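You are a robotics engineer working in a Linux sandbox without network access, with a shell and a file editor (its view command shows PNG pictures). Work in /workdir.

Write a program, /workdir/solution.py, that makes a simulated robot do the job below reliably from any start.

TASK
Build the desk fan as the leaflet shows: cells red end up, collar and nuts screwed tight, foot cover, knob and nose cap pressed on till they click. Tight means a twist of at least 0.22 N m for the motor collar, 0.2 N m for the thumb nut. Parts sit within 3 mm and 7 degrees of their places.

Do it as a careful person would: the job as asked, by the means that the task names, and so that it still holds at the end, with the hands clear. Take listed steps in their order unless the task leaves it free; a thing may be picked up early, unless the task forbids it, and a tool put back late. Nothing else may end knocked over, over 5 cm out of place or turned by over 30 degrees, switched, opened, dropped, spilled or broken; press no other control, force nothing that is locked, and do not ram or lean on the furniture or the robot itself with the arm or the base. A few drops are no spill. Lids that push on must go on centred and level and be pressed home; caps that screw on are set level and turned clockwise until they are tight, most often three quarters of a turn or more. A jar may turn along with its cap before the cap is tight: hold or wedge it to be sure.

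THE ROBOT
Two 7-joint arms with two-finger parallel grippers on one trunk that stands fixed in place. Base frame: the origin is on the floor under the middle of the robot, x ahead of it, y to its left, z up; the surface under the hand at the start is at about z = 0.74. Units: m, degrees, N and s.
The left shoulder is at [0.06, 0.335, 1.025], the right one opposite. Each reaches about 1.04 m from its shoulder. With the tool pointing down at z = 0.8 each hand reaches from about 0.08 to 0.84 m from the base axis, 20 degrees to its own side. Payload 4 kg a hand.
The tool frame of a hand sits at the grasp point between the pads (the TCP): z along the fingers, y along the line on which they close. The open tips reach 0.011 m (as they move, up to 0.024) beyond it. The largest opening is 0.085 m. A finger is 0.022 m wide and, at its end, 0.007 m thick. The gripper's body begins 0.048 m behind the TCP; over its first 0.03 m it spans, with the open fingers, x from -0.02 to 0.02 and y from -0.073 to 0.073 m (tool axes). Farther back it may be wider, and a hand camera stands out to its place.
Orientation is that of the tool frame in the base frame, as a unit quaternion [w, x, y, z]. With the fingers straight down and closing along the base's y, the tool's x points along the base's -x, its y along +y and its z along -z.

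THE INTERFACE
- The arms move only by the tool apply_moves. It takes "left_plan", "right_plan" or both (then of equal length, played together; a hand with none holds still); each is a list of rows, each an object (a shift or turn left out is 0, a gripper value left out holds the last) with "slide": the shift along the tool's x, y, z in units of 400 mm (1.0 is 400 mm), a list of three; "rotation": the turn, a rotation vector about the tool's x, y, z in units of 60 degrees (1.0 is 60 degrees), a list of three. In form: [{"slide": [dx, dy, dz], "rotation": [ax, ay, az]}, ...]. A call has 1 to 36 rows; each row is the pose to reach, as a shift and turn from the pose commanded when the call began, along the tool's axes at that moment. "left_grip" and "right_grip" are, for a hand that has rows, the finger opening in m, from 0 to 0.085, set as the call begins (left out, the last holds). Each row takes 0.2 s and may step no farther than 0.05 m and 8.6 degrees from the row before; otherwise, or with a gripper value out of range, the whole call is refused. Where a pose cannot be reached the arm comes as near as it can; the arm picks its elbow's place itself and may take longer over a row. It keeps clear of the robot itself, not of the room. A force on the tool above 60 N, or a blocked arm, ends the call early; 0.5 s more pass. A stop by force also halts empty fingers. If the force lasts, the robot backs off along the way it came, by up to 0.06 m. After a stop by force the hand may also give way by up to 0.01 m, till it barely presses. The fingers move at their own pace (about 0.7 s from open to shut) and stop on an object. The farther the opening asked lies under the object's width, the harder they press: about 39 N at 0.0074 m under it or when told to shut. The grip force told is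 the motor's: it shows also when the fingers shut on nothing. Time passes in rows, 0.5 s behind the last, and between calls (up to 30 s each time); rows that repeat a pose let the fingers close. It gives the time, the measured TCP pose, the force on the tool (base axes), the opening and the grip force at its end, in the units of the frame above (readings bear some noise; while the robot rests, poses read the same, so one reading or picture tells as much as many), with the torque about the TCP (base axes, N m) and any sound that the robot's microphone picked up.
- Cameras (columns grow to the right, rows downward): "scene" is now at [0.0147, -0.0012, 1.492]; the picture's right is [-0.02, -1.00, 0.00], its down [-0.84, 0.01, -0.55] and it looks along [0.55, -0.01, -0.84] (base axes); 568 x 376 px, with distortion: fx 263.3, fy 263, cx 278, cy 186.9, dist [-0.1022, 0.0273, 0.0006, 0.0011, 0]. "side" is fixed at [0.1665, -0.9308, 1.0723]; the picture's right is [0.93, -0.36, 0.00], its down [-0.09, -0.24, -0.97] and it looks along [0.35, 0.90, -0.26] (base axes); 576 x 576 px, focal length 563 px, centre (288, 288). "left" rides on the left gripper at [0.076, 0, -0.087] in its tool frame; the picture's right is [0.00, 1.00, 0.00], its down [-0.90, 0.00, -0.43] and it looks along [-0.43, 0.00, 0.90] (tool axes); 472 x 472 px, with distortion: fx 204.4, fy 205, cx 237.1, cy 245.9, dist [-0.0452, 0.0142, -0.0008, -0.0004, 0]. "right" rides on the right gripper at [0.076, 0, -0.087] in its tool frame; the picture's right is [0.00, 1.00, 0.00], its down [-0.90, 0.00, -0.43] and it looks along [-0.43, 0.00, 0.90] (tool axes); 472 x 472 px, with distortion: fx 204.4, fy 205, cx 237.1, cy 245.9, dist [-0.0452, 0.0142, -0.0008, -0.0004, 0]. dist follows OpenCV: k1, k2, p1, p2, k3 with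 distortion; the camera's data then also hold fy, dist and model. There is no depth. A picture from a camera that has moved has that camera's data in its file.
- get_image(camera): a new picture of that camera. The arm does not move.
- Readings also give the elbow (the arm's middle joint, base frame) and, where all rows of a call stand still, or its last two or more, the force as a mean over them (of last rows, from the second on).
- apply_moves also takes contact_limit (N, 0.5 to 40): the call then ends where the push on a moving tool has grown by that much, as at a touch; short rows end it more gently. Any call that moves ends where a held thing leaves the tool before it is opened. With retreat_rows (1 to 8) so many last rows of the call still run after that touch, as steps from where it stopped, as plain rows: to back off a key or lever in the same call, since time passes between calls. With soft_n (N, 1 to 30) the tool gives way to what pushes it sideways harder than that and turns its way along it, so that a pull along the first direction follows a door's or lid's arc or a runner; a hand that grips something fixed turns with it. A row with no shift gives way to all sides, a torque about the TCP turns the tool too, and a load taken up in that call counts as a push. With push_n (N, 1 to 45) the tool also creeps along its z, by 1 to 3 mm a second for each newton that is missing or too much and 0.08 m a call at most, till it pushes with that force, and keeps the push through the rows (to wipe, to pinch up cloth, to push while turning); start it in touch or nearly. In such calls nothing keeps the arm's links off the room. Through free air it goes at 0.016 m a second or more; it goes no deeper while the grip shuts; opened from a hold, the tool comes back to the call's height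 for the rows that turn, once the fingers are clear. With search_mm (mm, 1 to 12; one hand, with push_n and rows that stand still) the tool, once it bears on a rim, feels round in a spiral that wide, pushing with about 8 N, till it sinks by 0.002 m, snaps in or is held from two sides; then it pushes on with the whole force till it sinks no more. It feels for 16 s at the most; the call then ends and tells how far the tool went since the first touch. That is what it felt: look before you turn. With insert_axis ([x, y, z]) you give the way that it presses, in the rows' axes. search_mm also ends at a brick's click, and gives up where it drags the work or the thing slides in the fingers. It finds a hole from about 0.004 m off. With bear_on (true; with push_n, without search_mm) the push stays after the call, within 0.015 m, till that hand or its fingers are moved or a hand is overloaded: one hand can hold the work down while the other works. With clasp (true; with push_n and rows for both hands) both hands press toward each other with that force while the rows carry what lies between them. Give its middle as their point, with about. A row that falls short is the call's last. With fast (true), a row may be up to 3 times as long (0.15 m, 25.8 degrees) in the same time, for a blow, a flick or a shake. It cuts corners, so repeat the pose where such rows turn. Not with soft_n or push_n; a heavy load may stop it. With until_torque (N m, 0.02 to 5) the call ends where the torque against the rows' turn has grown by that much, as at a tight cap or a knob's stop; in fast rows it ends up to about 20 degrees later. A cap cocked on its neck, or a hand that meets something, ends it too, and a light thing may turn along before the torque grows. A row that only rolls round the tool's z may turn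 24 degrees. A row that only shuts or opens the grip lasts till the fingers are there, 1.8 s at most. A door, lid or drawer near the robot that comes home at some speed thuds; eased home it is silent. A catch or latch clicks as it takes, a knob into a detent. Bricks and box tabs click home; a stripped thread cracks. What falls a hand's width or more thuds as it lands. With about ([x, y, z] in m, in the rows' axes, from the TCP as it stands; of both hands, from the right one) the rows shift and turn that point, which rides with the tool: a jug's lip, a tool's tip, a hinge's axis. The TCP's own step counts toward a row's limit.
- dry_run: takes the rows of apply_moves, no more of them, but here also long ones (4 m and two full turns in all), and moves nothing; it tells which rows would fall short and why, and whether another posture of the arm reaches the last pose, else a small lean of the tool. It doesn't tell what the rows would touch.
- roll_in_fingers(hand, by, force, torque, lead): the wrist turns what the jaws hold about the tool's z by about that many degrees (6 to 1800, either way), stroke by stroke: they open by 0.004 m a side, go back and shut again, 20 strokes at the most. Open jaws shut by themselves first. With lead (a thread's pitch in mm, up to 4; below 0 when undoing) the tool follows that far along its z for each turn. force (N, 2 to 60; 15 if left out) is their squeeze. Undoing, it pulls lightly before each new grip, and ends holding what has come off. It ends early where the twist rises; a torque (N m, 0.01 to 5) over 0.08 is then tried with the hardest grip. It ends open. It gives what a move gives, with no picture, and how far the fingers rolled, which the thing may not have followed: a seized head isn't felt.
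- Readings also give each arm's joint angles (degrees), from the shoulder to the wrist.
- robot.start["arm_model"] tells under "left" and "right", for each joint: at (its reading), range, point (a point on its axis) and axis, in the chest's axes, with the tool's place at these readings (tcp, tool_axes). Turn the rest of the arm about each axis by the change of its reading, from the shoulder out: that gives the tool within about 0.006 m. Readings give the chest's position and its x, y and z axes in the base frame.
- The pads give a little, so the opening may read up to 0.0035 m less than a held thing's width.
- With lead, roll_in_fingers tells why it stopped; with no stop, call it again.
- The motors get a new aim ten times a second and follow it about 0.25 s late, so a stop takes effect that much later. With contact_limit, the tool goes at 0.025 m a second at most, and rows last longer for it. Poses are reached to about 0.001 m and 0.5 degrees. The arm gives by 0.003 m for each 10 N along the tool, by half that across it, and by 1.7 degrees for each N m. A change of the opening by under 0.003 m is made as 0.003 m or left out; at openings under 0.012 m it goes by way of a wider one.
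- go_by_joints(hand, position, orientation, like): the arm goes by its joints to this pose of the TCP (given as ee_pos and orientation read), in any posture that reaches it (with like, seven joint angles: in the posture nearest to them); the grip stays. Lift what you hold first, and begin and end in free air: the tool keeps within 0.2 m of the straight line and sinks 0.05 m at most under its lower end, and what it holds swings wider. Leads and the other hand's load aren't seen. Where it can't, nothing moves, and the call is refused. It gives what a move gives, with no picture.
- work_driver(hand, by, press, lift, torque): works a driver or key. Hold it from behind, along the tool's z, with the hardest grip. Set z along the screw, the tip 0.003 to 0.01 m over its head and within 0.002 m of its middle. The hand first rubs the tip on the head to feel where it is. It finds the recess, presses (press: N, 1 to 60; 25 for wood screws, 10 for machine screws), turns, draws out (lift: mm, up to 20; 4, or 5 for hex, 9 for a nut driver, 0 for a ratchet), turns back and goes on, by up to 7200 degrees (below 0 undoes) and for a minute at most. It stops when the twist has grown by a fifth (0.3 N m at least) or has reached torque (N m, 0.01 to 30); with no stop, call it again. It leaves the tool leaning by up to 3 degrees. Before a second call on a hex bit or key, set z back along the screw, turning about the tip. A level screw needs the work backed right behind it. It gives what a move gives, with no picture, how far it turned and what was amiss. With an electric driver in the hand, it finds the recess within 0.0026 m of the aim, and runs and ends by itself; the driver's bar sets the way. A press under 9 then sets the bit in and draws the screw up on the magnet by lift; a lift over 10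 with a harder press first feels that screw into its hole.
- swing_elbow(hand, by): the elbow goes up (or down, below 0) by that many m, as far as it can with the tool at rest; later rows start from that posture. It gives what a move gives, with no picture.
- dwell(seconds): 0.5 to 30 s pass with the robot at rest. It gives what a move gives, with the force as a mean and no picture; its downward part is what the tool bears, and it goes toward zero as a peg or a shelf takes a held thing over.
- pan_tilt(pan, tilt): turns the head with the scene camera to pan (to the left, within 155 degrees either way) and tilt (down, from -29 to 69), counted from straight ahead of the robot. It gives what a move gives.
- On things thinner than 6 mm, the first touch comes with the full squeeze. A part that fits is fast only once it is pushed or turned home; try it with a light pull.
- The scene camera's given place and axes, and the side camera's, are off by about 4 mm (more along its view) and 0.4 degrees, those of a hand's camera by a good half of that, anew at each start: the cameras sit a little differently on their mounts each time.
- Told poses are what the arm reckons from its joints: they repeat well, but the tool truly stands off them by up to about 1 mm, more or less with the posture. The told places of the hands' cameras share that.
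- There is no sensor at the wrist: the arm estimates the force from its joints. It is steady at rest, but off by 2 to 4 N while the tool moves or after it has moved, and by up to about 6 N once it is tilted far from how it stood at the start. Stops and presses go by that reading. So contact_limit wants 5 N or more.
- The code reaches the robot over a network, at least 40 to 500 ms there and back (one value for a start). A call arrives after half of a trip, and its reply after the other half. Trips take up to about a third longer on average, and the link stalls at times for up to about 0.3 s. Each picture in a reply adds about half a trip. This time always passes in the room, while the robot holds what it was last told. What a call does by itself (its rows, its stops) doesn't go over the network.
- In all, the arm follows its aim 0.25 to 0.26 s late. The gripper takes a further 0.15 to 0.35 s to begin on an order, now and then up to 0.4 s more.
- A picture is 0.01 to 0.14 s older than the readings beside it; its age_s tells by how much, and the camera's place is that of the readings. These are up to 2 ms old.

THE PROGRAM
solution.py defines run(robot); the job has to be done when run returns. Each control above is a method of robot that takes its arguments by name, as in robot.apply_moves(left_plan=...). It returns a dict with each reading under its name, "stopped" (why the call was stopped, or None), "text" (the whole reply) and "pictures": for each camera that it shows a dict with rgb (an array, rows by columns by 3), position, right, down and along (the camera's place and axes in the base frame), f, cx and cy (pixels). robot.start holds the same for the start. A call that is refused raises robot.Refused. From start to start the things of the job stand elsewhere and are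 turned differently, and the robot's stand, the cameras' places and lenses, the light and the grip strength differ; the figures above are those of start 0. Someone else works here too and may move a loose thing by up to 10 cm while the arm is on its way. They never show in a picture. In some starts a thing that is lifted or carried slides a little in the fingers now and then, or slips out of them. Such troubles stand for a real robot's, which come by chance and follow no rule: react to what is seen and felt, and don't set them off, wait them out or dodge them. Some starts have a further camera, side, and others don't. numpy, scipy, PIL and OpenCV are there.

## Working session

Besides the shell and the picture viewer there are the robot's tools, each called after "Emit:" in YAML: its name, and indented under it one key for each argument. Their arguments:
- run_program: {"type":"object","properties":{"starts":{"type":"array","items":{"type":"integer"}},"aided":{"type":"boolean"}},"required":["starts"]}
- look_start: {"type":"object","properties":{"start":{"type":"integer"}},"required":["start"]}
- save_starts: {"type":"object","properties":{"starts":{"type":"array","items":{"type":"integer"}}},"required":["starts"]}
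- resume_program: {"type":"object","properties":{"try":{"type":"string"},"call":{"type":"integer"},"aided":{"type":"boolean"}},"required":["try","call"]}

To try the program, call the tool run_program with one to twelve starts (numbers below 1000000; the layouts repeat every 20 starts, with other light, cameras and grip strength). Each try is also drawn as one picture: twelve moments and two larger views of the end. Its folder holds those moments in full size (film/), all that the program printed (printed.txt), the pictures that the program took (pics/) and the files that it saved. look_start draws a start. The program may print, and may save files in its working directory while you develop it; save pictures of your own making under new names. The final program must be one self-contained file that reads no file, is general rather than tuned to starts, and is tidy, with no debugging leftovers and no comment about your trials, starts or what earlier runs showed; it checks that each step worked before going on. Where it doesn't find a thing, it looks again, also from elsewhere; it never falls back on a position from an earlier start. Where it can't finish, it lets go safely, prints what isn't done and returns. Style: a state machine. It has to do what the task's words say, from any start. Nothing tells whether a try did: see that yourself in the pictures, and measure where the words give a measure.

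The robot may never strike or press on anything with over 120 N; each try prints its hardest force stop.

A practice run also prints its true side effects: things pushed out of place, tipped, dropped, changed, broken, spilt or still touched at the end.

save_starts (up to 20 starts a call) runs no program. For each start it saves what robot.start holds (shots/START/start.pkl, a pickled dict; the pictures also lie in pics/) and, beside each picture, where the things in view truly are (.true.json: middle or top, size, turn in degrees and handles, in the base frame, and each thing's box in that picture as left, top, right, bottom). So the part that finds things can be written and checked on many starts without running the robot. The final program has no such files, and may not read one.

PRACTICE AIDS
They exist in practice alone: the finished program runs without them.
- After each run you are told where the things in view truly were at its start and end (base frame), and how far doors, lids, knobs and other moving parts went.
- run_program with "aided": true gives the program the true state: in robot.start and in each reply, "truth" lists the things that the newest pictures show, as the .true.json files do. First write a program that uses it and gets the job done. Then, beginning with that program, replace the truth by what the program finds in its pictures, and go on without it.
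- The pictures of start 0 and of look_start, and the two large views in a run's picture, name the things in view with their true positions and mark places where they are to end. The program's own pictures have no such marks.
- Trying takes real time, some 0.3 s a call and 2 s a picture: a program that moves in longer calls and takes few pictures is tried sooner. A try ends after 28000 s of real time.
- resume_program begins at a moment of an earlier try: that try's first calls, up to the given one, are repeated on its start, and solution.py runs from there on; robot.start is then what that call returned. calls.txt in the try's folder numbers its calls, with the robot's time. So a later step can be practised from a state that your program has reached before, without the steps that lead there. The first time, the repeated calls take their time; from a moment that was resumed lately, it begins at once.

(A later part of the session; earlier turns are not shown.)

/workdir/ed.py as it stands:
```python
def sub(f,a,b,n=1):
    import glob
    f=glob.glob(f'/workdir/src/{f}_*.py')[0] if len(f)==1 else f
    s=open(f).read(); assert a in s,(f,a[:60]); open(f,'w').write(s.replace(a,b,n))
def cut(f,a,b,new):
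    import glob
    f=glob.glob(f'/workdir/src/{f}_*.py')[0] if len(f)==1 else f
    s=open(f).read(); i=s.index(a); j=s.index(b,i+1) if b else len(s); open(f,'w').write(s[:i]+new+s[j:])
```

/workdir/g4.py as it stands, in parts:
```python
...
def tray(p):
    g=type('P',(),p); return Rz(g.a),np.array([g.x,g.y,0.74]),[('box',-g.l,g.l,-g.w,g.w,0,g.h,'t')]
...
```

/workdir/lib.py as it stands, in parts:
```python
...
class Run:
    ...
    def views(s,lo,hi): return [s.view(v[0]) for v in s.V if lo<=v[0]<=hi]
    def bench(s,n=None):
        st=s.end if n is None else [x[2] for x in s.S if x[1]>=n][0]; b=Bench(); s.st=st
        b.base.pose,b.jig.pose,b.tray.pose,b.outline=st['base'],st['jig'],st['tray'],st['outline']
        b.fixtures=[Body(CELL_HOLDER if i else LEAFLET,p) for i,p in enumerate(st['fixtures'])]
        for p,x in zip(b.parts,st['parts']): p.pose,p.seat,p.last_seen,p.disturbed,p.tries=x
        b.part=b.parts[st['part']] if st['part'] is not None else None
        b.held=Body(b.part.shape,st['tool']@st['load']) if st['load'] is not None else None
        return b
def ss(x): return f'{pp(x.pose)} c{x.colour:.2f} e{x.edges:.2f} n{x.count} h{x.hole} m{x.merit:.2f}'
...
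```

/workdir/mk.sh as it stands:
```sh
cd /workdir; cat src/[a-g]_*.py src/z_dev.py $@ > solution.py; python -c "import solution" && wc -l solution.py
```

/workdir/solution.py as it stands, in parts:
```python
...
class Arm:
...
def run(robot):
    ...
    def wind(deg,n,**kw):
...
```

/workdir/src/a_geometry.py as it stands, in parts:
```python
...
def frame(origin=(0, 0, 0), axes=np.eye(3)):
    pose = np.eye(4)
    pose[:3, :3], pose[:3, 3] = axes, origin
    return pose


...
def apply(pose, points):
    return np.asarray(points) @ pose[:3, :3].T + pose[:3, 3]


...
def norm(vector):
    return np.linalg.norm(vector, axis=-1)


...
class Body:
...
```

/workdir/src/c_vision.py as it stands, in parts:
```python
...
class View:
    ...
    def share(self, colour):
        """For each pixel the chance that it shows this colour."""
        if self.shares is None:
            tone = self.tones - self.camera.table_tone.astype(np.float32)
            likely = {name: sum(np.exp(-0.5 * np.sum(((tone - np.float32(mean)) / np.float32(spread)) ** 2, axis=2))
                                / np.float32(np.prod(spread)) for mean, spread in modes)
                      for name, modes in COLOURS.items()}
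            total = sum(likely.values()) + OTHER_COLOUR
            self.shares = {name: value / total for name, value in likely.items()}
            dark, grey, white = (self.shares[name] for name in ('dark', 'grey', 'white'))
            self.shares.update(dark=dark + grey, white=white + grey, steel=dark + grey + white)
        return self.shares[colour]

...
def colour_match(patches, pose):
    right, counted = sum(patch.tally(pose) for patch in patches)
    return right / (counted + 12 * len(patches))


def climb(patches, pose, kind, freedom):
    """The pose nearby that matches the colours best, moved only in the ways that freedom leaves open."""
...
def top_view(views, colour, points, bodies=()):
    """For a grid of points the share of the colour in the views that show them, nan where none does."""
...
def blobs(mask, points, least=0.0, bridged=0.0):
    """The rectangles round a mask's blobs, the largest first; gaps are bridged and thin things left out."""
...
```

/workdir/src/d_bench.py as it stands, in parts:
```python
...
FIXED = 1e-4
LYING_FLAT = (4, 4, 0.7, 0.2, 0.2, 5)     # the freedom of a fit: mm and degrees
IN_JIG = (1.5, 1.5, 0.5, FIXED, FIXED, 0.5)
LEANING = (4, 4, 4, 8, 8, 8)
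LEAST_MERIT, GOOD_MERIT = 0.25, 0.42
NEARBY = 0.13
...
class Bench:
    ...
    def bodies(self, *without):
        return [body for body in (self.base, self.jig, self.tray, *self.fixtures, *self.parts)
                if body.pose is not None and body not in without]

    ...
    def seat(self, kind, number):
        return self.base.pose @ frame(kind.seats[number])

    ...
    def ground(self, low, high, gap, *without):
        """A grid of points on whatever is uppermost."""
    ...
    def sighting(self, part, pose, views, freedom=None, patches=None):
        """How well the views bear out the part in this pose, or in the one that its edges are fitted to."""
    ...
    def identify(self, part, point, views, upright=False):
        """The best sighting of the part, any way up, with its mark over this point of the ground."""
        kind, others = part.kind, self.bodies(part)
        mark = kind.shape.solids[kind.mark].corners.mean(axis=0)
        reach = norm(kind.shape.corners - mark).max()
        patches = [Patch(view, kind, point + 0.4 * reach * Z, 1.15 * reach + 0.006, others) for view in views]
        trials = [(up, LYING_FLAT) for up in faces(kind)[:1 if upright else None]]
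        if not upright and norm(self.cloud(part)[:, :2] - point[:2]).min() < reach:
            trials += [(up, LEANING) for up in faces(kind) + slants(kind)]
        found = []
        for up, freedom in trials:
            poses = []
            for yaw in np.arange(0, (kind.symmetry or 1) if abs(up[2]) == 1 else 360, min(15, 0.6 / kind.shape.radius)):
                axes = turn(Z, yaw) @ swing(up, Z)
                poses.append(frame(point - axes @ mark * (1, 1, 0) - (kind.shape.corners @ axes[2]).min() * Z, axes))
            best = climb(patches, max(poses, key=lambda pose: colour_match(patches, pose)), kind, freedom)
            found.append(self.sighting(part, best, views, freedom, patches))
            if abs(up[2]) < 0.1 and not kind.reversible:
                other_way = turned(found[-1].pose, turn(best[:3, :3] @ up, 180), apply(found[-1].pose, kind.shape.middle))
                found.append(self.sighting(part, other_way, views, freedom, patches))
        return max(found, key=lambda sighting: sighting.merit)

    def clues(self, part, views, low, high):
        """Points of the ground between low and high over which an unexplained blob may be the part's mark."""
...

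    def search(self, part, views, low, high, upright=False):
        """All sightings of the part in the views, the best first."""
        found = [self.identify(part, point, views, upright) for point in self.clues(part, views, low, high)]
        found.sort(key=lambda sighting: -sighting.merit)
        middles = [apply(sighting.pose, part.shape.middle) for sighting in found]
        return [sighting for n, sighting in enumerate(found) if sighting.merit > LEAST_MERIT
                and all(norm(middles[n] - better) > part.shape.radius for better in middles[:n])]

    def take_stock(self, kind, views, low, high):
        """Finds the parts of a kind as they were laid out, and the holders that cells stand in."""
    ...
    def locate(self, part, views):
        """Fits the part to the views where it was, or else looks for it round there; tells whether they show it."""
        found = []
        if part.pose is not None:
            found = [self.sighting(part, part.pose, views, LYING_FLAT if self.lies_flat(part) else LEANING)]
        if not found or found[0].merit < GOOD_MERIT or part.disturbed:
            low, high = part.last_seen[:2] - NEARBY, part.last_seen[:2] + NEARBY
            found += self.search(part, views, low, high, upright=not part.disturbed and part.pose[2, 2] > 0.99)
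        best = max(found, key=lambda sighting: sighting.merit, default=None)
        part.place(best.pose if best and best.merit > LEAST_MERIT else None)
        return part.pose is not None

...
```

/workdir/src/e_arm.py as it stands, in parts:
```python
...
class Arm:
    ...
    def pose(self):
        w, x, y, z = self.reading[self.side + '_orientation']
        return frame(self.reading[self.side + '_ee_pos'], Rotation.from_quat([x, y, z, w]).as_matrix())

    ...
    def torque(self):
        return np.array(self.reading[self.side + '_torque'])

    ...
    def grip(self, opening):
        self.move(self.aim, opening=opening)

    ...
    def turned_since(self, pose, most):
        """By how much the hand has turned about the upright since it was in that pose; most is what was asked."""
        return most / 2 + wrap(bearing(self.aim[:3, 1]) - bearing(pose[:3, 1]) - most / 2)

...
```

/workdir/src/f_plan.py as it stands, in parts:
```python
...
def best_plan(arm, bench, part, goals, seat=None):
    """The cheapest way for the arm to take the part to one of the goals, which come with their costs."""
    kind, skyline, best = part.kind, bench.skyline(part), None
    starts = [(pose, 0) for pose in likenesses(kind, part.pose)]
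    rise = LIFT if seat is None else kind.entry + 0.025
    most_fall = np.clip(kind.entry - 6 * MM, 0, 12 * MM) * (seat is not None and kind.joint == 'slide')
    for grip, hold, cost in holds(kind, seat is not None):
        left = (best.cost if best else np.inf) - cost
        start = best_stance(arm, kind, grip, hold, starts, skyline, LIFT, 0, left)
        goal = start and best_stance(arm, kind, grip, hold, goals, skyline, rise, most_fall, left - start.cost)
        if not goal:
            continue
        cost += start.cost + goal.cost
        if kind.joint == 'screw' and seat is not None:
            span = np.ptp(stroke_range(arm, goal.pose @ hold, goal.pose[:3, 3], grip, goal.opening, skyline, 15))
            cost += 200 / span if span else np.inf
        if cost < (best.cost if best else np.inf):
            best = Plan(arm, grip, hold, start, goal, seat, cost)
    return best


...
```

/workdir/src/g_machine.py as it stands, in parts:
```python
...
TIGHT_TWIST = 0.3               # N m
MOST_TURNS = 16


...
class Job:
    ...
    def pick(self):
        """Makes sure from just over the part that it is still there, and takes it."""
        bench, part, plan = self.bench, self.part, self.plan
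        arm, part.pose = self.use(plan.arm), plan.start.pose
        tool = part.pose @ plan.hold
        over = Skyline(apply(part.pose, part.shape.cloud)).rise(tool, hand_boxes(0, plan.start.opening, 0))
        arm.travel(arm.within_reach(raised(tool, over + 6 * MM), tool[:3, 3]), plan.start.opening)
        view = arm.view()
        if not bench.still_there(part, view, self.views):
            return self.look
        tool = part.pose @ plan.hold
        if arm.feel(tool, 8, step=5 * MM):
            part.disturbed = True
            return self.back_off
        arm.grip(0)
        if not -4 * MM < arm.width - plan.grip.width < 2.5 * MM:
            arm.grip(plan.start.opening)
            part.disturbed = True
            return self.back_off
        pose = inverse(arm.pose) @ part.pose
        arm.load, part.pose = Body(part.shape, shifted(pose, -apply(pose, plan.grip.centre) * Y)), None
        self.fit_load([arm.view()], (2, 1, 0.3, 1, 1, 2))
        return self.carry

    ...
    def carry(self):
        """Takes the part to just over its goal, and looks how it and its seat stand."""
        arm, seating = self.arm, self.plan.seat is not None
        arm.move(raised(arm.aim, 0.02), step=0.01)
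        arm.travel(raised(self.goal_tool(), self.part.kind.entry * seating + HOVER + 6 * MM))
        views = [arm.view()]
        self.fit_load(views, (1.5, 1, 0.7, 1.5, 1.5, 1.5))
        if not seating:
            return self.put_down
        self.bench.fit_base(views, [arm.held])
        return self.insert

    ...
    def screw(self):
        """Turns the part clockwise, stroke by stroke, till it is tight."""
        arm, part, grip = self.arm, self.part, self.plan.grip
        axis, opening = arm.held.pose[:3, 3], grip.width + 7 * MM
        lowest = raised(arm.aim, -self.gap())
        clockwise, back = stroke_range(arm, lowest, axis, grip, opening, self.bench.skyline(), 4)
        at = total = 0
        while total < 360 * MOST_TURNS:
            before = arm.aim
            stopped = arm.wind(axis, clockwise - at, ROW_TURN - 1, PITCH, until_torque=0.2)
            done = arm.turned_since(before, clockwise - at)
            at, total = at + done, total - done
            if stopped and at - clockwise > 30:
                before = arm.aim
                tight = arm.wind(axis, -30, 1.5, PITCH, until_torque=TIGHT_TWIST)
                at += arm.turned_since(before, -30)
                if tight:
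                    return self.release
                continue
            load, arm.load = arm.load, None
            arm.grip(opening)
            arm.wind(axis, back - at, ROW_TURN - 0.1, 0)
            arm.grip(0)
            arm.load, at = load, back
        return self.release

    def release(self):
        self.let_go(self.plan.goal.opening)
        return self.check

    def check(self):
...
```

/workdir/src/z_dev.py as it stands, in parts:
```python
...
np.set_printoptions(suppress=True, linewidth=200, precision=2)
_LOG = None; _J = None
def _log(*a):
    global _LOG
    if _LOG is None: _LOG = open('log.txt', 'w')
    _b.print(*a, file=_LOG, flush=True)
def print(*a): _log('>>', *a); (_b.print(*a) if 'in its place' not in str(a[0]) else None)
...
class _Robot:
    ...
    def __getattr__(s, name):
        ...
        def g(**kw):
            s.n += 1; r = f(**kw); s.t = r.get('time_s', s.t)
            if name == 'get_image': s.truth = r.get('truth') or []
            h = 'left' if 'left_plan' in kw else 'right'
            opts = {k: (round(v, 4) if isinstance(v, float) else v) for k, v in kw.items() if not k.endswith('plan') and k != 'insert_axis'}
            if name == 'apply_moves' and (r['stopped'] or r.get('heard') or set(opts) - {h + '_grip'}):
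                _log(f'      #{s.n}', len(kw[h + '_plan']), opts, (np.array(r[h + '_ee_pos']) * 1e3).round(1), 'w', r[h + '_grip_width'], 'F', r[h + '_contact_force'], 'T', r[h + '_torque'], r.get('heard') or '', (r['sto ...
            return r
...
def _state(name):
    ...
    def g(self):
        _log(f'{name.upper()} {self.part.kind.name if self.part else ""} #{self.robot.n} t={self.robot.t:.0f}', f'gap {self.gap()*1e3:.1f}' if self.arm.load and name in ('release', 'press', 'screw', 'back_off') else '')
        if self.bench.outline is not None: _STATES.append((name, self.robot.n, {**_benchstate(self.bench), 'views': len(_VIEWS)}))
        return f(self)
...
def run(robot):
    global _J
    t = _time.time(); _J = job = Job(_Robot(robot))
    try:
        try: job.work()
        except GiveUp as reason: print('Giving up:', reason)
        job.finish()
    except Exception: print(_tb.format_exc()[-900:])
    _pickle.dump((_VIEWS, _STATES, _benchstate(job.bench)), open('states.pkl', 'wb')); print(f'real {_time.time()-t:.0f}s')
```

```bash
cd /workdir && python - <<'E'
from ed import *
sub('c',"steel=dark + grey + white)","steel=dark + grey + white + 0.6 * self.shares['tray'])")
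cut('d',"        found = []\n        for height in","    def search",'''        found = []
        for height in {mark.corners[:, 2].mean(), min(np.ptp(part.shape.corners, axis=0)) / 2}:
            share = top_view(views, mark.colour, ground + height * Z, self.bodies(part))
            for least in (0.55, 0.2):
                for middle, sides, _ in blobs(share > least, ground, 0 if hollow else min(0.5 * size[0], 0.012)):
                    if 0.4 * size[1] < max(sides) + 2 * MM < 2.6 * part.shape.radius \\
                            and all(norm(point[:2] - middle) > 0.5 * size[1] for point in found):
                        column, row = np.round((middle - low) / (2 * MM)).astype(int)
                        heights = ground[max(0, row - 2):row + 3, max(0, column - 2):column + 3, 2]
                        found.append(np.append(middle, np.median(heights)))
        return found

''')
sub('d',"""        best = max(found, key=lambda sighting: sighting.merit, default=None)
""","""        best = max(found, default=None,
                   key=lambda sighting: sighting.merit - norm(apply(sighting.pose, part.shape.middle) - part.last_seen) * 2)
""")
sub('d',"LYING_FLAT = (4, 4, 0.7,","LYING_FLAT = (4, 4, 0.3,")
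sub('f',"goal.opening, skyline, 15))","goal.opening, skyline, 4))")
sub('f',"        if kind.joint == 'screw' and seat is not None:","        if kind.joint == 'screw' and seat is not None and start.cost + goal.cost < left - 0.7:")
sub('f',"""            cost += 200 / span if span else np.inf
""","""            cost += 200 / span - 0.7 if span else np.inf
""")
sub('f'," and start.cost + goal.cost < left - 0.7:",":")
sub('g',"(2, 1, 0.3, 1, 1, 2))","(1, 0.5, 0.1, 0.2, 0.2, 1))")
sub('g',"(1.5, 1, 0.7, 1.5, 1.5, 1.5))","(1, 0.7, 0.1, 0.3, 0.3, 1))")
cut('g',"        at = total = 0","    def release",'''        at = total = 0
        while total < 360 * MOST_TURNS:
            before = arm.aim
            stopped = arm.wind(axis, clockwise + TEST_TURN - at, ROW_TURN - 1, PITCH, until_torque=0.5)
            done = arm.turned_since(before, clockwise + TEST_TURN - at)
            at, total = at + done, total - done
            if stopped or arm.torque[2] > TIGHT_TWIST / 2:
                twists = []
                for _ in range(5):
                    arm.wind(axis, -TEST_TURN / 5, 2, PITCH)
                    twists.append(arm.torque[2])
                at -= TEST_TURN
                if np.mean(twists) > TIGHT_TWIST:
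                    return self.release
                if at > clockwise + 2 * TEST_TURN:
                    continue
            load, arm.load = arm.load, None
            arm.grip(opening)
            arm.wind(axis, back - at, ROW_TURN - 0.1, 0)
            arm.grip(0)
            arm.load, at = load, back
        return self.release

''')
sub('g',"MOST_TURNS = 16","MOST_TURNS = 16\nTEST_TURN = 15")
sub('z',"""        _log(f'{name.upper()} {self.part.kind.name if self.part else ""} #{self.robot.n} t={self.robot.t:.0f}',""","""        _log(f'{name.upper()} {self.part.kind.name if self.part else ""} #{self.robot.n} t={self.robot.t:.0f} r={_time.time()-_T0:.0f}',""")
sub('z',"_LOG = None;","_T0 = _time.time(); _RESUME = None; _LOG = None;")
sub('z',"""    t = _time.time(); _J = job = Job(_Robot(robot))
""","""    t = _time.time(); rb = _Robot(robot)
    if _RESUME: rb.start = {**robot.start, 'pictures': {s: {**p, 'rgb': np.zeros((472, 472, 3), np.uint8)} for s, p in _RESUME['pics'].items()}}; rb.n = _RESUME['n']
    _J = job = Job(rb)
    if _RESUME:
        st, b = _RESUME['st'], job.bench
        b.base.pose, b.jig.pose, b.tray.pose, b.outline = st['base'], st['jig'], st['tray'], st['outline']
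        b.fixtures = [Body(CELL_HOLDER if i else LEAFLET, p) for i, p in enumerate(st['fixtures'])]
        for p, x in zip(b.parts, st['parts']): p.pose, p.seat, p.last_seen, p.disturbed, p.tries = x; p.tries = 0
        for a in job.arms: a.camera.mount_error, a.camera.table_tone = st['cams'][a.side]
        job.arm = job.arms[st['side'] == 'right']; job.part = b.parts[st['part']]; job.survey = job.look
        for p in b.parts:
            if p.seat is not None: p.pose = p.pose @ frame((0, 0, b.seat(p.kind, p.seat)[2, 3] - p.pose[2, 3]))
""")
sub('z',"(r['stopped'] or r.get('heard') or set(opts) - {h + '_grip'}):","(r['stopped'] or r.get('heard') or set(opts) - {h + '_grip'} or _STATES and _STATES[-1][0] == 'screw' and len(kw[h + '_plan']) < 4 and not opts):")
E
cat > res.py <<'E'
# res.py RUN call [extra.py]: solution.py that resumes at the LOOK state that began at this call
import sys,glob,pickle,base64,json,subprocess
d='runs/'+sys.argv[1]; V,S,end=pickle.load(open(d+'/states.pkl','rb')); n=int(sys.argv[2])
st=[x for x in S if x[1]==n and x[0]=='look'][0][2]
pics={s:json.load(open(glob.glob(f'{d}/pics/*_{s}.json')[0])) if glob.glob(f'{d}/pics/*_{s}.json') else json.load(open(glob.glob(f"runs/*_{sys.argv[1].split('_')[1]}/pics/000_{s}.json")[0])) for s in ('left','right')}
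open('/tmp/res.py','w').write(f"import base64\n_RESUME=_pickle.loads(base64.b64decode({base64.b64encode(pickle.dumps(dict(st=st,n=n,pics=pics)))!r}))\n")
subprocess.run(['sh','mk.sh','/tmp/res.py',*sys.argv[3:]])
E
cat > t4.py <<'E'
exec(open('lib.py').read())
r=Run('011_start0'); b=r.bench(38); V=r.views(32,38); tray=b.tray.pose[:2,3]
for p in b.parts:
    if p.kind not in (DRUM,GUARD,ROTOR,COVER): p.pose=None
b.fixtures=b.fixtures[:1]
for kind in (CELL, SWITCH, MOTOR, COLLAR, KNOB, BUSH, NUT, CAP):
    p=[p for p in b.parts if p.kind is kind][0]; t=time.time()
    print(kind.name,[ss(b.identify(p,c,V,True)) for c in b.clues(p,V,tray-.18,tray+.18)],round(time.time()-t,1))
    b.take_stock(kind,V,tray-.18,tray+.18)
E
python t4.py | cut -c1-700
```

```text
cell ['[ 599.4 -475.9  744. ] t0 y0 c0.59 e0.48 n190 h0 m0.28', '[ 608.8 -408.5  743.9] t0 y0 c0.59 e0.64 n191 h0 m0.38', '[ 599.4 -475.7  744.1] t0 y0 c0.58 e0.48 n190 h0 m0.28'] 0.9
speed switch ['[ 636.6 -280.8  744. ] t0 y42 c0.47 e0.28 n324 h0 m0.13', '[ 619.4 -344.9  744.3] t0 y-5 c0.72 e0.45 n354 h0 m0.32', '[ 409.5 -312.3  743.9] t0 y58 c0.37 e0.21 n485 h0 m0.08', '[ 404.2 -376.5  743.9] t0 y97 c0.38 e0.23 n481 h0 m0.09', '[ 390.3 -450.   744. ] t0 y-10 c0.40 e0.17 n445 h0 m0.07', '[ 422.6 -248.   744.2] t0 y-6 c0.33 e0.25 n456 h0 m0.08', '[ 551.  -335.8  744.2] t0 y133 c0.25 e0.15 n551 h0 m0.04', '[ 567.4 -212.   740.1] t0 y87 c0.13 e0.16 n326 h0 m0.02', '[ 425.1 -185.6  740. ] t0 y172 c0.15 e0.19 n225 h0 m0.03'] 2.3
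motor ['[ 561.  -266.1  743.9] t0 y-0 c0.73 e0.51 n417 h0 m0.37'] 0.6
motor collar ['[ 628.8 -272.8  744.5] t0 y0 c0.80 e0.62 n287 h0 m0.49', '[ 399.4 -458.9  743.9] t0 y0 c0.22 e0.20 n518 h0 m0.05', '[ 417.  -377.3  743.8] t0 y0 c0.18 e0.12 n626 h0 m0.02', '[ 414.5 -299.9  744.1] t0 y-0 c0.22 e0.15 n524 h0 m0.03', '[ 433.4 -245.7  744. ] t0 y-0 c0.18 e0.13 n468 h0 m0.02', '[ 566.4 -335.1  744.1] t0 y-0 c0.18 e0.10 n592 h0 m0.02', '[ 420.3 -225.   739.9] t0 y-0 c0.20 e0.13 n443 h0 m0.03', '[ 605.6 -541.6  743.9] t0 y0 c0.13 e0.07 n268 h0 m0.01', '[ 667.4 -441.1  740. ] t0 y-0 c0.10 e0.13 n296 h0 m0.01', '[ 608.5 -487.8  761.8] t0 y-0 c0.07 e0.14 n254 h0 m0.01', '[ 674.9 -406.3  740. ] t0 y-0 c0.11 e0.12 n290 h0 m0.01', '[ 386.4 -368.4  740.2] t0 y0 c0.21 e0.14
speed knob ['[ 539.3 -397.   743.8] t0 y-0 c0.86 e0.54 n258 h0 m0.46'] 0.4
bush ['[ 470.7 -386.5  744. ] t0 y-0 c0.73 e0.72 n262 h0 m0.53', '[ 457.9 -456.1  743.9] t0 y0 c0.71 e0.70 n200 h0 m0.50', '[ 481.2 -319.8  744. ] t0 y-0 c0.71 e0.73 n198 h0 m0.52', '[ 487.9 -256.4  744. ] t0 y-0 c0.73 e0.72 n208 h0 m0.53'] 0.4
thumb nut ['[ 391.5 -447.8  743.7] t0 y0 c0.76 e0.66 n325 h0 m0.50', '[ 403.4 -376.8  743.9] t0 y0 c0.74 e0.65 n352 h0 m0.49', '[ 420.9 -246.8  744. ] t0 y0 c0.74 e0.66 n263 h0 m0.49', '[ 409.3 -312.4  744. ] t0 y-0 c0.73 e0.66 n342 h0 m0.48', '[ 549.1 -335.   743.7] t0 y0 c0.63 e0.27 n343 h0 m0.17', '[ 629.9 -274.7  744. ] t0 y0 c0.71 e0.22 n39 h0 m0.16', '[ 368.1 -244.8  740. ] t0 y-0 c0.14 e0.15 n216 h0 m0.02', '[ 668.8 -375.2  740. ] t0 y-0 c0.14 e0.13 n166 h0 m0.02', '[ 630.9 -222.6  739.9] t0 y-0 c0.14 e0.13 n147 h0 m0.02', '[ 345.5 -391.8  740. ] t0 y0 c0.14 e0.15 n147 h0 m0.02', '[ 447.  -201.3  750. ] t0 y0 c0.18 e0.19 n174 h0 m0.04', '[ 650.4 -500.2  740. ] t0 y0 c0.13 e0.13 n165 h
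nose cap ['[ 550.5 -334.6  744.5] t0 y-0 c0.76 e0.69 n103 h0 m0.53', '[ 627.3 -268.6  744. ] t0 y0 c0.71 e0.00 n0 h0 m0.00', '[ 670.9 -361.9  740. ] t0 y-0 c0.15 e0.07 n29 h0 m0.01', '[ 350.  -360.9  740. ] t0 y0 c0.16 e0.18 n26 h0 m0.03', '[ 468.5 -510.1  740. ] t0 y0 c0.12 e0.12 n66 h0 m0.01', '[ 367.4 -236.9  740. ] t0 y-0 c0.15 e0.14 n38 h0 m0.02', '[ 456.  -197.8  740. ] t0 y0 c0.25 e0.20 n26 h0 m0.05', '[ 375.7 -193.2  740. ] t0 y0 c0.11 e0.12 n42 h0 m0.01', '[ 345.8 -396.9  740. ] t0 y0 c0.16 e0.14 n31 h0 m0.02', '[ 633.1 -223.1  740. ] t0 y-0 c0.16 e0.07 n21 h0 m0.01', '[ 509.6 -517.   740. ] t0 y-0 c0.11 e0.05 n50 h0 m0.01', '[ 668.6 -375.2  740. ] t0 y0 c0.14 e0.15 n36 h0 m0.02', '
```

```bash
cd /workdir && python - <<'E'
from ed import *
sub('d',"""            best = climb(patches, max(poses, key=lambda pose: colour_match(patches, pose)), kind, freedom)
""","""            best = max(poses, key=lambda pose: colour_match(patches, pose))
            if colour_match(patches, best) < 0.2:
                continue
            best = climb(patches, best, kind, freedom)
            if colour_match(patches, best) < 0.4:
                continue
""")
sub('d',"        return max(found, key=lambda sighting: sighting.merit)","        return max(found, key=lambda sighting: sighting.merit, default=None)")
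sub('d',"""        found.sort(key=lambda sighting: -sighting.merit)
""","""        found = sorted(filter(None, found), key=lambda sighting: -sighting.merit)
""")
sub('d',"(0.55, 0.2)","(0.55, 0.25)")
sub('d',"LEAST_MERIT, GOOD_MERIT = 0.25, 0.42","LEAST_MERIT, GOOD_MERIT = 0.22, 0.42")
E
sh mk.sh
```

```text
1742 solution.py
```

Emit:
run_program:
  starts: [0]
  aided: true

```text
start 0: the program ran to its end; ended at 406 s after 196 calls; force stops 0; side effects: none; picture: runs/013_start0/film.png
truly, at the start (base frame, m): desk fan motor middle [0.561, -0.266, 0.772], turned -100.0 degrees; blue cell middle [0.609, -0.409, 0.776], turned -93.0 degrees; blue cell middle [0.6, -0.476, 0.776], turned -101.0 degrees; speed switch middle [0.619, -0.344, 0.784], turned -99.0 degrees; white fan rotor middle [0.402, 0.105, 0.75], turned -71.0 degrees; fan drum middle [0.608, 0.118, 0.768], turned -87.0 degrees; front guard middle [0.422, 0.285, 0.747], turned -93.0 degrees; orange bush middle [0.488, -0.257, 0.748], turned -96.0 degrees; orange bush middle [0.481, -0.32, 0.748], turned -95.0 degrees; orange bush middle [0.471, -0.387, 0.748], turned -99.0 degrees; orange bush middle [0.458, -0.457, 0.748], turned -99.0 degrees; motor collar middle [0.629, -0.273, 0.751], turned -99.0 degrees; foot cover middle [0.632, 0.317, 0.76], turned -42.0 degrees; speed knob middle [0.54, -0.397, 0.751], turned -104.0 degrees; nose cap middle [0.551, -0.335, 0.75], turned -93.0 degrees; thumb nut middle [0.421, -0.247, 0.75], turned -93.0 degrees
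truly, at the end (base frame, m): desk fan motor middle [0.56, -0.091, 0.778], turned -72.0 degrees; blue cell middle [0.456, -0.054, 0.79], turned -3.0 degrees; blue cell middle [0.6, -0.477, 0.776], turned -101.0 degrees; speed switch middle [0.456, -0.09, 0.798], turned -91.0 degrees; white fan rotor middle [0.402, 0.105, 0.75], turned -71.0 degrees; fan drum middle [0.608, 0.118, 0.768], turned -87.0 degrees; front guard middle [0.422, 0.285, 0.747], turned -93.0 degrees; orange bush middle [0.488, -0.257, 0.748], turned -96.0 degrees; orange bush middle [0.481, -0.32, 0.748], turned -95.0 degrees; orange bush middle [0.471, -0.387, 0.748], turned -99.0 degrees; orange bush middle [0.458, -0.457, 0.748], turned -99.0 degrees; motor collar middle [0.56, -0.091, 0.767], turned -143.0 degrees; foot cover middle [0.632, 0.317, 0.76], turned -42.0 degrees; speed knob middle [0.54, -0.397, 0.751], turned -104.0 degrees; nose cap middle [0.551, -0.335, 0.75], turned -93.0 degrees; thumb nut middle [0.421, -0.247, 0.75], turned -93.0 degrees
Giving up: the cell lies where the fingers cannot take it
Not done: cell, foot cover, speed knob, rotor, nose cap, drum, front guard, bush, bush, bush, bush, thumb nut, thumb nut, thumb nut, thumb nut
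real 387s
```

```bash
cd /workdir && cut -c1-230 runs/013_start0/log.txt | sed -n '16,200p'
```

```text
LOOK motor #38 t=82 r=71 
   search motor 0.4s: [ 560.7 -266.2  743.8] t0.1 y-0 c0.82 e0.47 n189 h0 m0.39
   locate motor [ 560.7 -266.2  743.8] t0.1 y-0 c0.82 e0.47 n189 h0 m0.39 TRUTH d=[-0.3 -0.2 -0.2] tilt 0 yaw -100.0 z [0.744, 0.8]
MAKE_PLAN motor #42 t=108 r=83 
   plan 0.9s right seat 0 cost 0.5 w28 tip [ 0.  0. 13.] | lean 0 tw -8 op 42 fall 0.0 c 0.0 [ 560.7 -266.2  743.8] t0.1 y180 | lean 0 tw 4 op 42 fall 3.2 c 0.3 [559.7 -89.9 750.1] t0.0 y-150
PICK motor #42 t=108 r=84 
   still True [ 560.7 -266.2  743.5] t0.2 y180 c0.78 e0.51 n129 h0 m0.40 TRUTH d=[-0.2 -0.2 -0.5] tilt 0 yaw -100.0 z [0.744, 0.8]
      #45 11 {'contact_limit': 8} [ 561.2 -266.8  779.7] w 0.042 F [-0.3, 0.7, 1.6] T [-0.17, -0.05, -0.1]  
   load [-0.2  0.3 18.3] [-0.2 -0.2  0.2] w 0.0276 [  0.5 127. ] TRUTH d=[ 0.   0.  -0.5] tilt 0 yaw -101.0 z [0.744, 0.8]
CARRY motor #47 t=118 r=92 
   load [-0.5  0.6 18.3] [-0.2 -0.3  0.2] w 0.0276 [  0.51 120.  ] TRUTH d=[-0.1 -0.2 -1. ] tilt 0 yaw -70.0 z [0.78, 0.836]
   base [559.7 -90.5 739.9] 0.15 [  0.71 602.  ]
INSERT motor #50 t=122 r=97 
      #52 6 {'contact_limit': 6} [559.7 -89.5 789.8] w 0.0276 F [-2.8, -0.9, 2.0] T [-0.09, -0.28, 0.05]  
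RELEASE motor #52 t=125 r=99 gap 3.6
CHECK motor #53 t=127 r=101 
>> motor: in its place
   check [561.5 -88.9 748.8] t4.4 y-150 c0.52 e0.61 n213 h0 m0.27 off [-0.   0.6 -1.2] TRUTH d=[-0.3 -0.5 -0.1] tilt 0 yaw -71.0 z [0.75, 0.806]
LOOK motor collar #58 t=133 r=105 
   locate motor collar [ 628.3 -273.   744.3] t0.2 y-0 c0.84 e0.68 n255 h0 m0.58 TRUTH d=[-0.7  0.   0.3] tilt 0 yaw -99.0 z [0.744, 0.759]
MAKE_PLAN motor collar #62 t=138 r=108 
   plan 0.6s right seat 0 cost 0.4 w48 tip [0. 0. 2.] | lean 0 tw 39 op 55 fall 0.0 c 0.4 [ 628.3 -273.   744.3] t0.2 y-135 | lean 0 tw -11 op 62 fall 0.0 c 0.0 [559.7 -90.5 759.4] t0.0 y-165
PICK motor collar #62 t=138 r=109 
   still True [ 628.5 -273.1  744.1] t0.2 y-135 c0.84 e0.55 n151 h0 m0.47 TRUTH d=[-0.5 -0.1  0.1] tilt 0 yaw -99.0 z [0.744, 0.759]
      #66 5 {'contact_limit': 8} [ 628.1 -273.   766.8] w 0.0552 F [-1.8, -1.2, 0.1] T [0.0, -0.34, 0.03]  
   load [ 0.2  0.6 15.2] [ 0.1  0.2 -0.2] w 0.0476 [  0.47 148.  ] TRUTH d=[-0.3 -0.3  0. ] tilt 0 yaw -99.0 z [0.744, 0.759]
CARRY motor collar #68 t=147 r=116 
   load [-0.   0.5 15.1] [ 0.2  0.2 -0.3] w 0.0476 [  0.39 145.  ] TRUTH d=[-0.3 -0.8 -1. ] tilt 0 yaw -129.0 z [0.78, 0.795]
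   base [559.1 -90.3 740. ] 0.15 [  0.6 716. ]
INSERT motor collar #71 t=152 r=122 
      #73 4 {'contact_limit': 6} [559.3 -89.3 789.1] w 0.0476 F [-2.2, 0.0, 1.3] T [-0.01, -0.27, -0.03]  row 4: the force on the tool changed by as much as was asked
      #74 2 {'push_n': 8, 'search_mm': 4} [559.6 -89.6 787.6] w 0.0476 F [0.7, -1.0, 6.4] T [0.03, -0.01, -0.02]  
      #76 3 {'contact_limit': 6} [558.9 -90.  787.7] w 0.0476 F [-0.6, -0.8, 1.4] T [-0.02, -0.12, -0.08]  row 3: the force on the tool changed by as much as was asked
SCREW motor collar #76 t=174 r=157 gap 5.1
      #77 17 {'until_torque': 0.5} [560.4 -90.3 786.9] w 0.0476 F [-1.7, -0.2, 0.9] T [0.02, -0.25, -0.15]  
      #82 24 {'until_torque': 0.5} [559.3 -90.4 786.6] w 0.0476 F [0.3, 0.8, 1.3] T [-0.47, 0.04, 0.06]  
      #83 14 {'until_torque': 0.5} [559.7 -90.6 785.9] w 0.0476 F [-0.6, 0.5, 1.4] T [-0.17, 0.22, -0.24]  
      #88 24 {'until_torque': 0.5} [559.1 -90.2 785.9] w 0.0476 F [-1.6, -1.7, 1.5] T [0.06, -0.22, 0.07]  
      #89 14 {'until_torque': 0.5} [559.9 -90.5 785.3] w 0.0476 F [-0.3, -0.3, -0.7] T [-0.13, -0.16, 0.04]  
      #94 24 {'until_torque': 0.5} [559.7 -90.3 785.4] w 0.048 F [-1.2, 0.2, 0.4] T [0.21, -0.25, -0.06]  
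      #95 14 {'until_torque': 0.5} [559.9 -90.7 784.8] w 0.048 F [-0.8, 0.0, 0.2] T [0.02, 0.03, -0.04]  
      #100 24 {'until_torque': 0.5} [559.2 -90.4 784.4] w 0.0468 F [-1.0, -0.1, 0.9] T [-0.3, -0.07, -0.03]  
      #101 14 {'until_torque': 0.5} [559.9 -89.7 784. ] w 0.0464 F [-0.5, 0.2, 0.9] T [0.21, -0.06, -0.31]  row 5: the torque grew by the amount asked
      #102 2 {} [559.9 -90.6 783.9] w 0.0464 F [-1.9, -2.5, 1.2] T [0.45, -0.23, 0.59]  
      #103 2 {} [559.9 -90.6 783.8] w 0.0464 F [-1.5, -2.3, 0.9] T [0.41, -0.36, 0.71]  
      #104 2 {} [559.9 -90.6 783.8] w 0.0464 F [-0.4, -2.9, 0.1] T [0.09, -0.11, 0.66]  
      #105 2 {} [559.8 -90.6 783.7] w 0.0464 F [-2.5, -4.4, 2.5] T [0.48, -0.25, 0.48]  
      #106 2 {} [559.8 -90.6 783.7] w 0.0464 F [-0.5, -1.8, 0.1] T [-0.13, -0.07, 0.72]  
RELEASE motor collar #106 t=262 r=263 gap 1.1
CHECK motor collar #107 t=263 r=265 
>> motor collar: in its place
   check [559.5 -90.7 759.9] t0.7 y135 c0.71 e0.57 n289 h0 m0.34 off [ 0.3 -0.4  0.4] TRUTH d=[-0.9 -0.3 -0.5] tilt 0 yaw -143.0 z [0.76, 0.775]
LOOK speed switch #112 t=270 r=269 
   locate speed switch [ 619.3 -344.3  743.5] t0.6 y-9 c0.81 e0.61 n213 h0 m0.49 TRUTH d=[-0.1 -0.5 -0.5] tilt 0 yaw -99.0 z [0.744, 0.824]
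MAKE_PLAN speed switch #116 t=276 r=273 
   plan 0.2s right seat 0 cost 0.1 w24 tip [ 0.  0. 30.] | lean 1 tw -8 op 38 fall 0.0 c 0.0 [ 619.3 -344.3  743.5] t0.6 y-9 | lean 0 tw -32 op 38 fall 0.0 c 0.1 [454.1 -90.6 758. ] t0.0 y0
PICK speed switch #116 t=276 r=273 
   still True [ 619.5 -344.3  743.4] t0.9 y-9 c0.79 e0.56 n126 h0 m0.44 TRUTH d=[-0.1 -0.5 -0.6] tilt 0 yaw -99.0 z [0.744, 0.824]
      #119 13 {'contact_limit': 8} [ 619.3 -344.4  797. ] w 0.0384 F [-1.9, -3.0, 0.6] T [0.32, -0.31, 0.03]  
   load [-0.2 -0.1 11.8] [ 0.1 -0.4  0.2] w 0.024 [  0.41 108.  ] TRUTH d=[-1.2  0.6 -0.7] tilt 0 yaw -99.0 z [0.744, 0.824]
CARRY speed switch #121 t=284 r=279 
   load [-0.6 -0.1 11.8] [-0.  -0.7 -0.1] w 0.024 [  0.51 108.  ] TRUTH d=[-0.7 -0.2 -0.7] tilt 1 yaw -90.0 z [0.785, 0.865]
   base [559.5 -90.6 740. ] -0.24 [  0.66 843.  ]
INSERT speed switch #124 t=290 r=285 
      #126 6 {'contact_limit': 6} [455.3 -89.8 811.2] w 0.024 F [-1.1, -0.1, 3.7] T [-0.22, -0.19, 0.05]  
RELEASE speed switch #126 t=293 r=288 gap -0.5
CHECK speed switch #127 t=295 r=289 
>> speed switch: in its place
   check [453.6 -92.2 757.8] t1.8 y-1 c0.49 e0.46 n254 h0 m0.19 off [-0.3 -1.  -0.2] TRUTH d=[-1.5 -0.1 -0. ] tilt 0 yaw -91.0 z [0.758, 0.838]
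LOOK cell #132 t=301 r=293 
   locate cell [ 608.6 -409.4  743.4] t0.0 y-0 c0.68 e0.62 n146 h0 m0.42 TRUTH d=[-0.4 -0.4 -0.3] tilt 0 yaw -93.0 z [0.744, 0.809]
MAKE_PLAN cell #136 t=307 r=297 
   plan 0.4s right seat 0 cost 0.1 w18 tip [ 0.  0. 36.] | lean 0 tw -7 op 32 fall 0.0 c 0.0 [ 608.6 -409.4  743.4] t0.0 y165 | lean 0 tw 39 op 32 fall 0.0 c 0.1 [454.6 -54.1 758. ] t0.0 y-105
PICK cell #136 t=307 r=297 
   still True [ 608.7 -409.3  743.2] t0.1 y165 c0.66 e0.49 n95 h0 m0.33 TRUTH d=[-0.3 -0.3 -0.5] tilt 0 yaw -93.0 z [0.744, 0.809]
      #140 8 {'contact_limit': 8} [ 607.8 -409.5  802.3] w 0.032 F [-1.8, -1.0, 0.2] T [0.16, -0.31, -0.04]  
   load [ 1.1  0.4 11.2] [ 0.1 -0.1 -0. ] w 0.018 [ 0.31 62.  ] TRUTH d=[-0.2 -0.  -1.5] tilt 0 yaw -93.0 z [0.744, 0.809]
CARRY cell #142 t=315 r=305 
   load [ 0.9  0.6 11.2] [ 0.1 -0.1 -0. ] w 0.018 [ 0.32 60.  ] TRUTH d=[ 0.5 -0.5 -1.6] tilt 0 yaw -3.0 z [0.786, 0.851]
   base [560.2 -90.9 739.6] -0.19 [  0.64 893.  ]
INSERT cell #145 t=322 r=314 
      #147 6 {'contact_limit': 6} [455.  -55.3 816.1] w 0.018 F [-0.5, -1.1, 3.1] T [-0.03, -0.09, 0.03]  row 6: the force on the tool changed by as much as was asked
RELEASE cell #147 t=326 r=318 gap -0.8
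CHECK cell #148 t=327 r=319 
>> cell: in its place
   check [455.  -53.9 756.6] t0.5 y-105 c0.65 e0.55 n190 h0 m0.30 off [-0.   0.5 -1.1] TRUTH d=[-0.7 -0.5 -0. ] tilt 0 yaw -3.0 z [0.758, 0.823]
LOOK cell #153 t=333 r=325 
SEARCH cell #153 t=333 r=325 
   search cell 0.2s: 
   search cell 0.2s: 
   search cell 0.2s: 
   search cell 0.2s: 
   search cell 0.2s: 
   search cell 0.2s: 
   search cell 0.2s: 
   search cell 1.7s: [ 599.5 -476.   822.8] t179.7 y7 c0.86 e0.76 n118 h0 m0.56
LOOK cell #187 t=381 r=361 
   search cell 1.4s: [ 599.1 -476.2  821.5] t179.6 y-0 c0.83 e0.66 n178 h0 m0.46
   locate cell [ 599.4 -476.2  822.6] t179.7 y7 c0.86 e0.66 n177 h0 m0.56 TRUTH d=[-0.7  0.8 14.3] tilt 0 yaw -101.0 z [0.744, 0.809]
MAKE_PLAN cell #195 t=392 r=372 
>> Giving up: the cell lies where the fingers cannot take it
>> Not done: cell, foot cover, speed knob, rotor, nose cap, drum, front guard, bush, bush, bush, bush, thumb nut, thumb nut, thumb nut, thumb nut
>> real 387s
```

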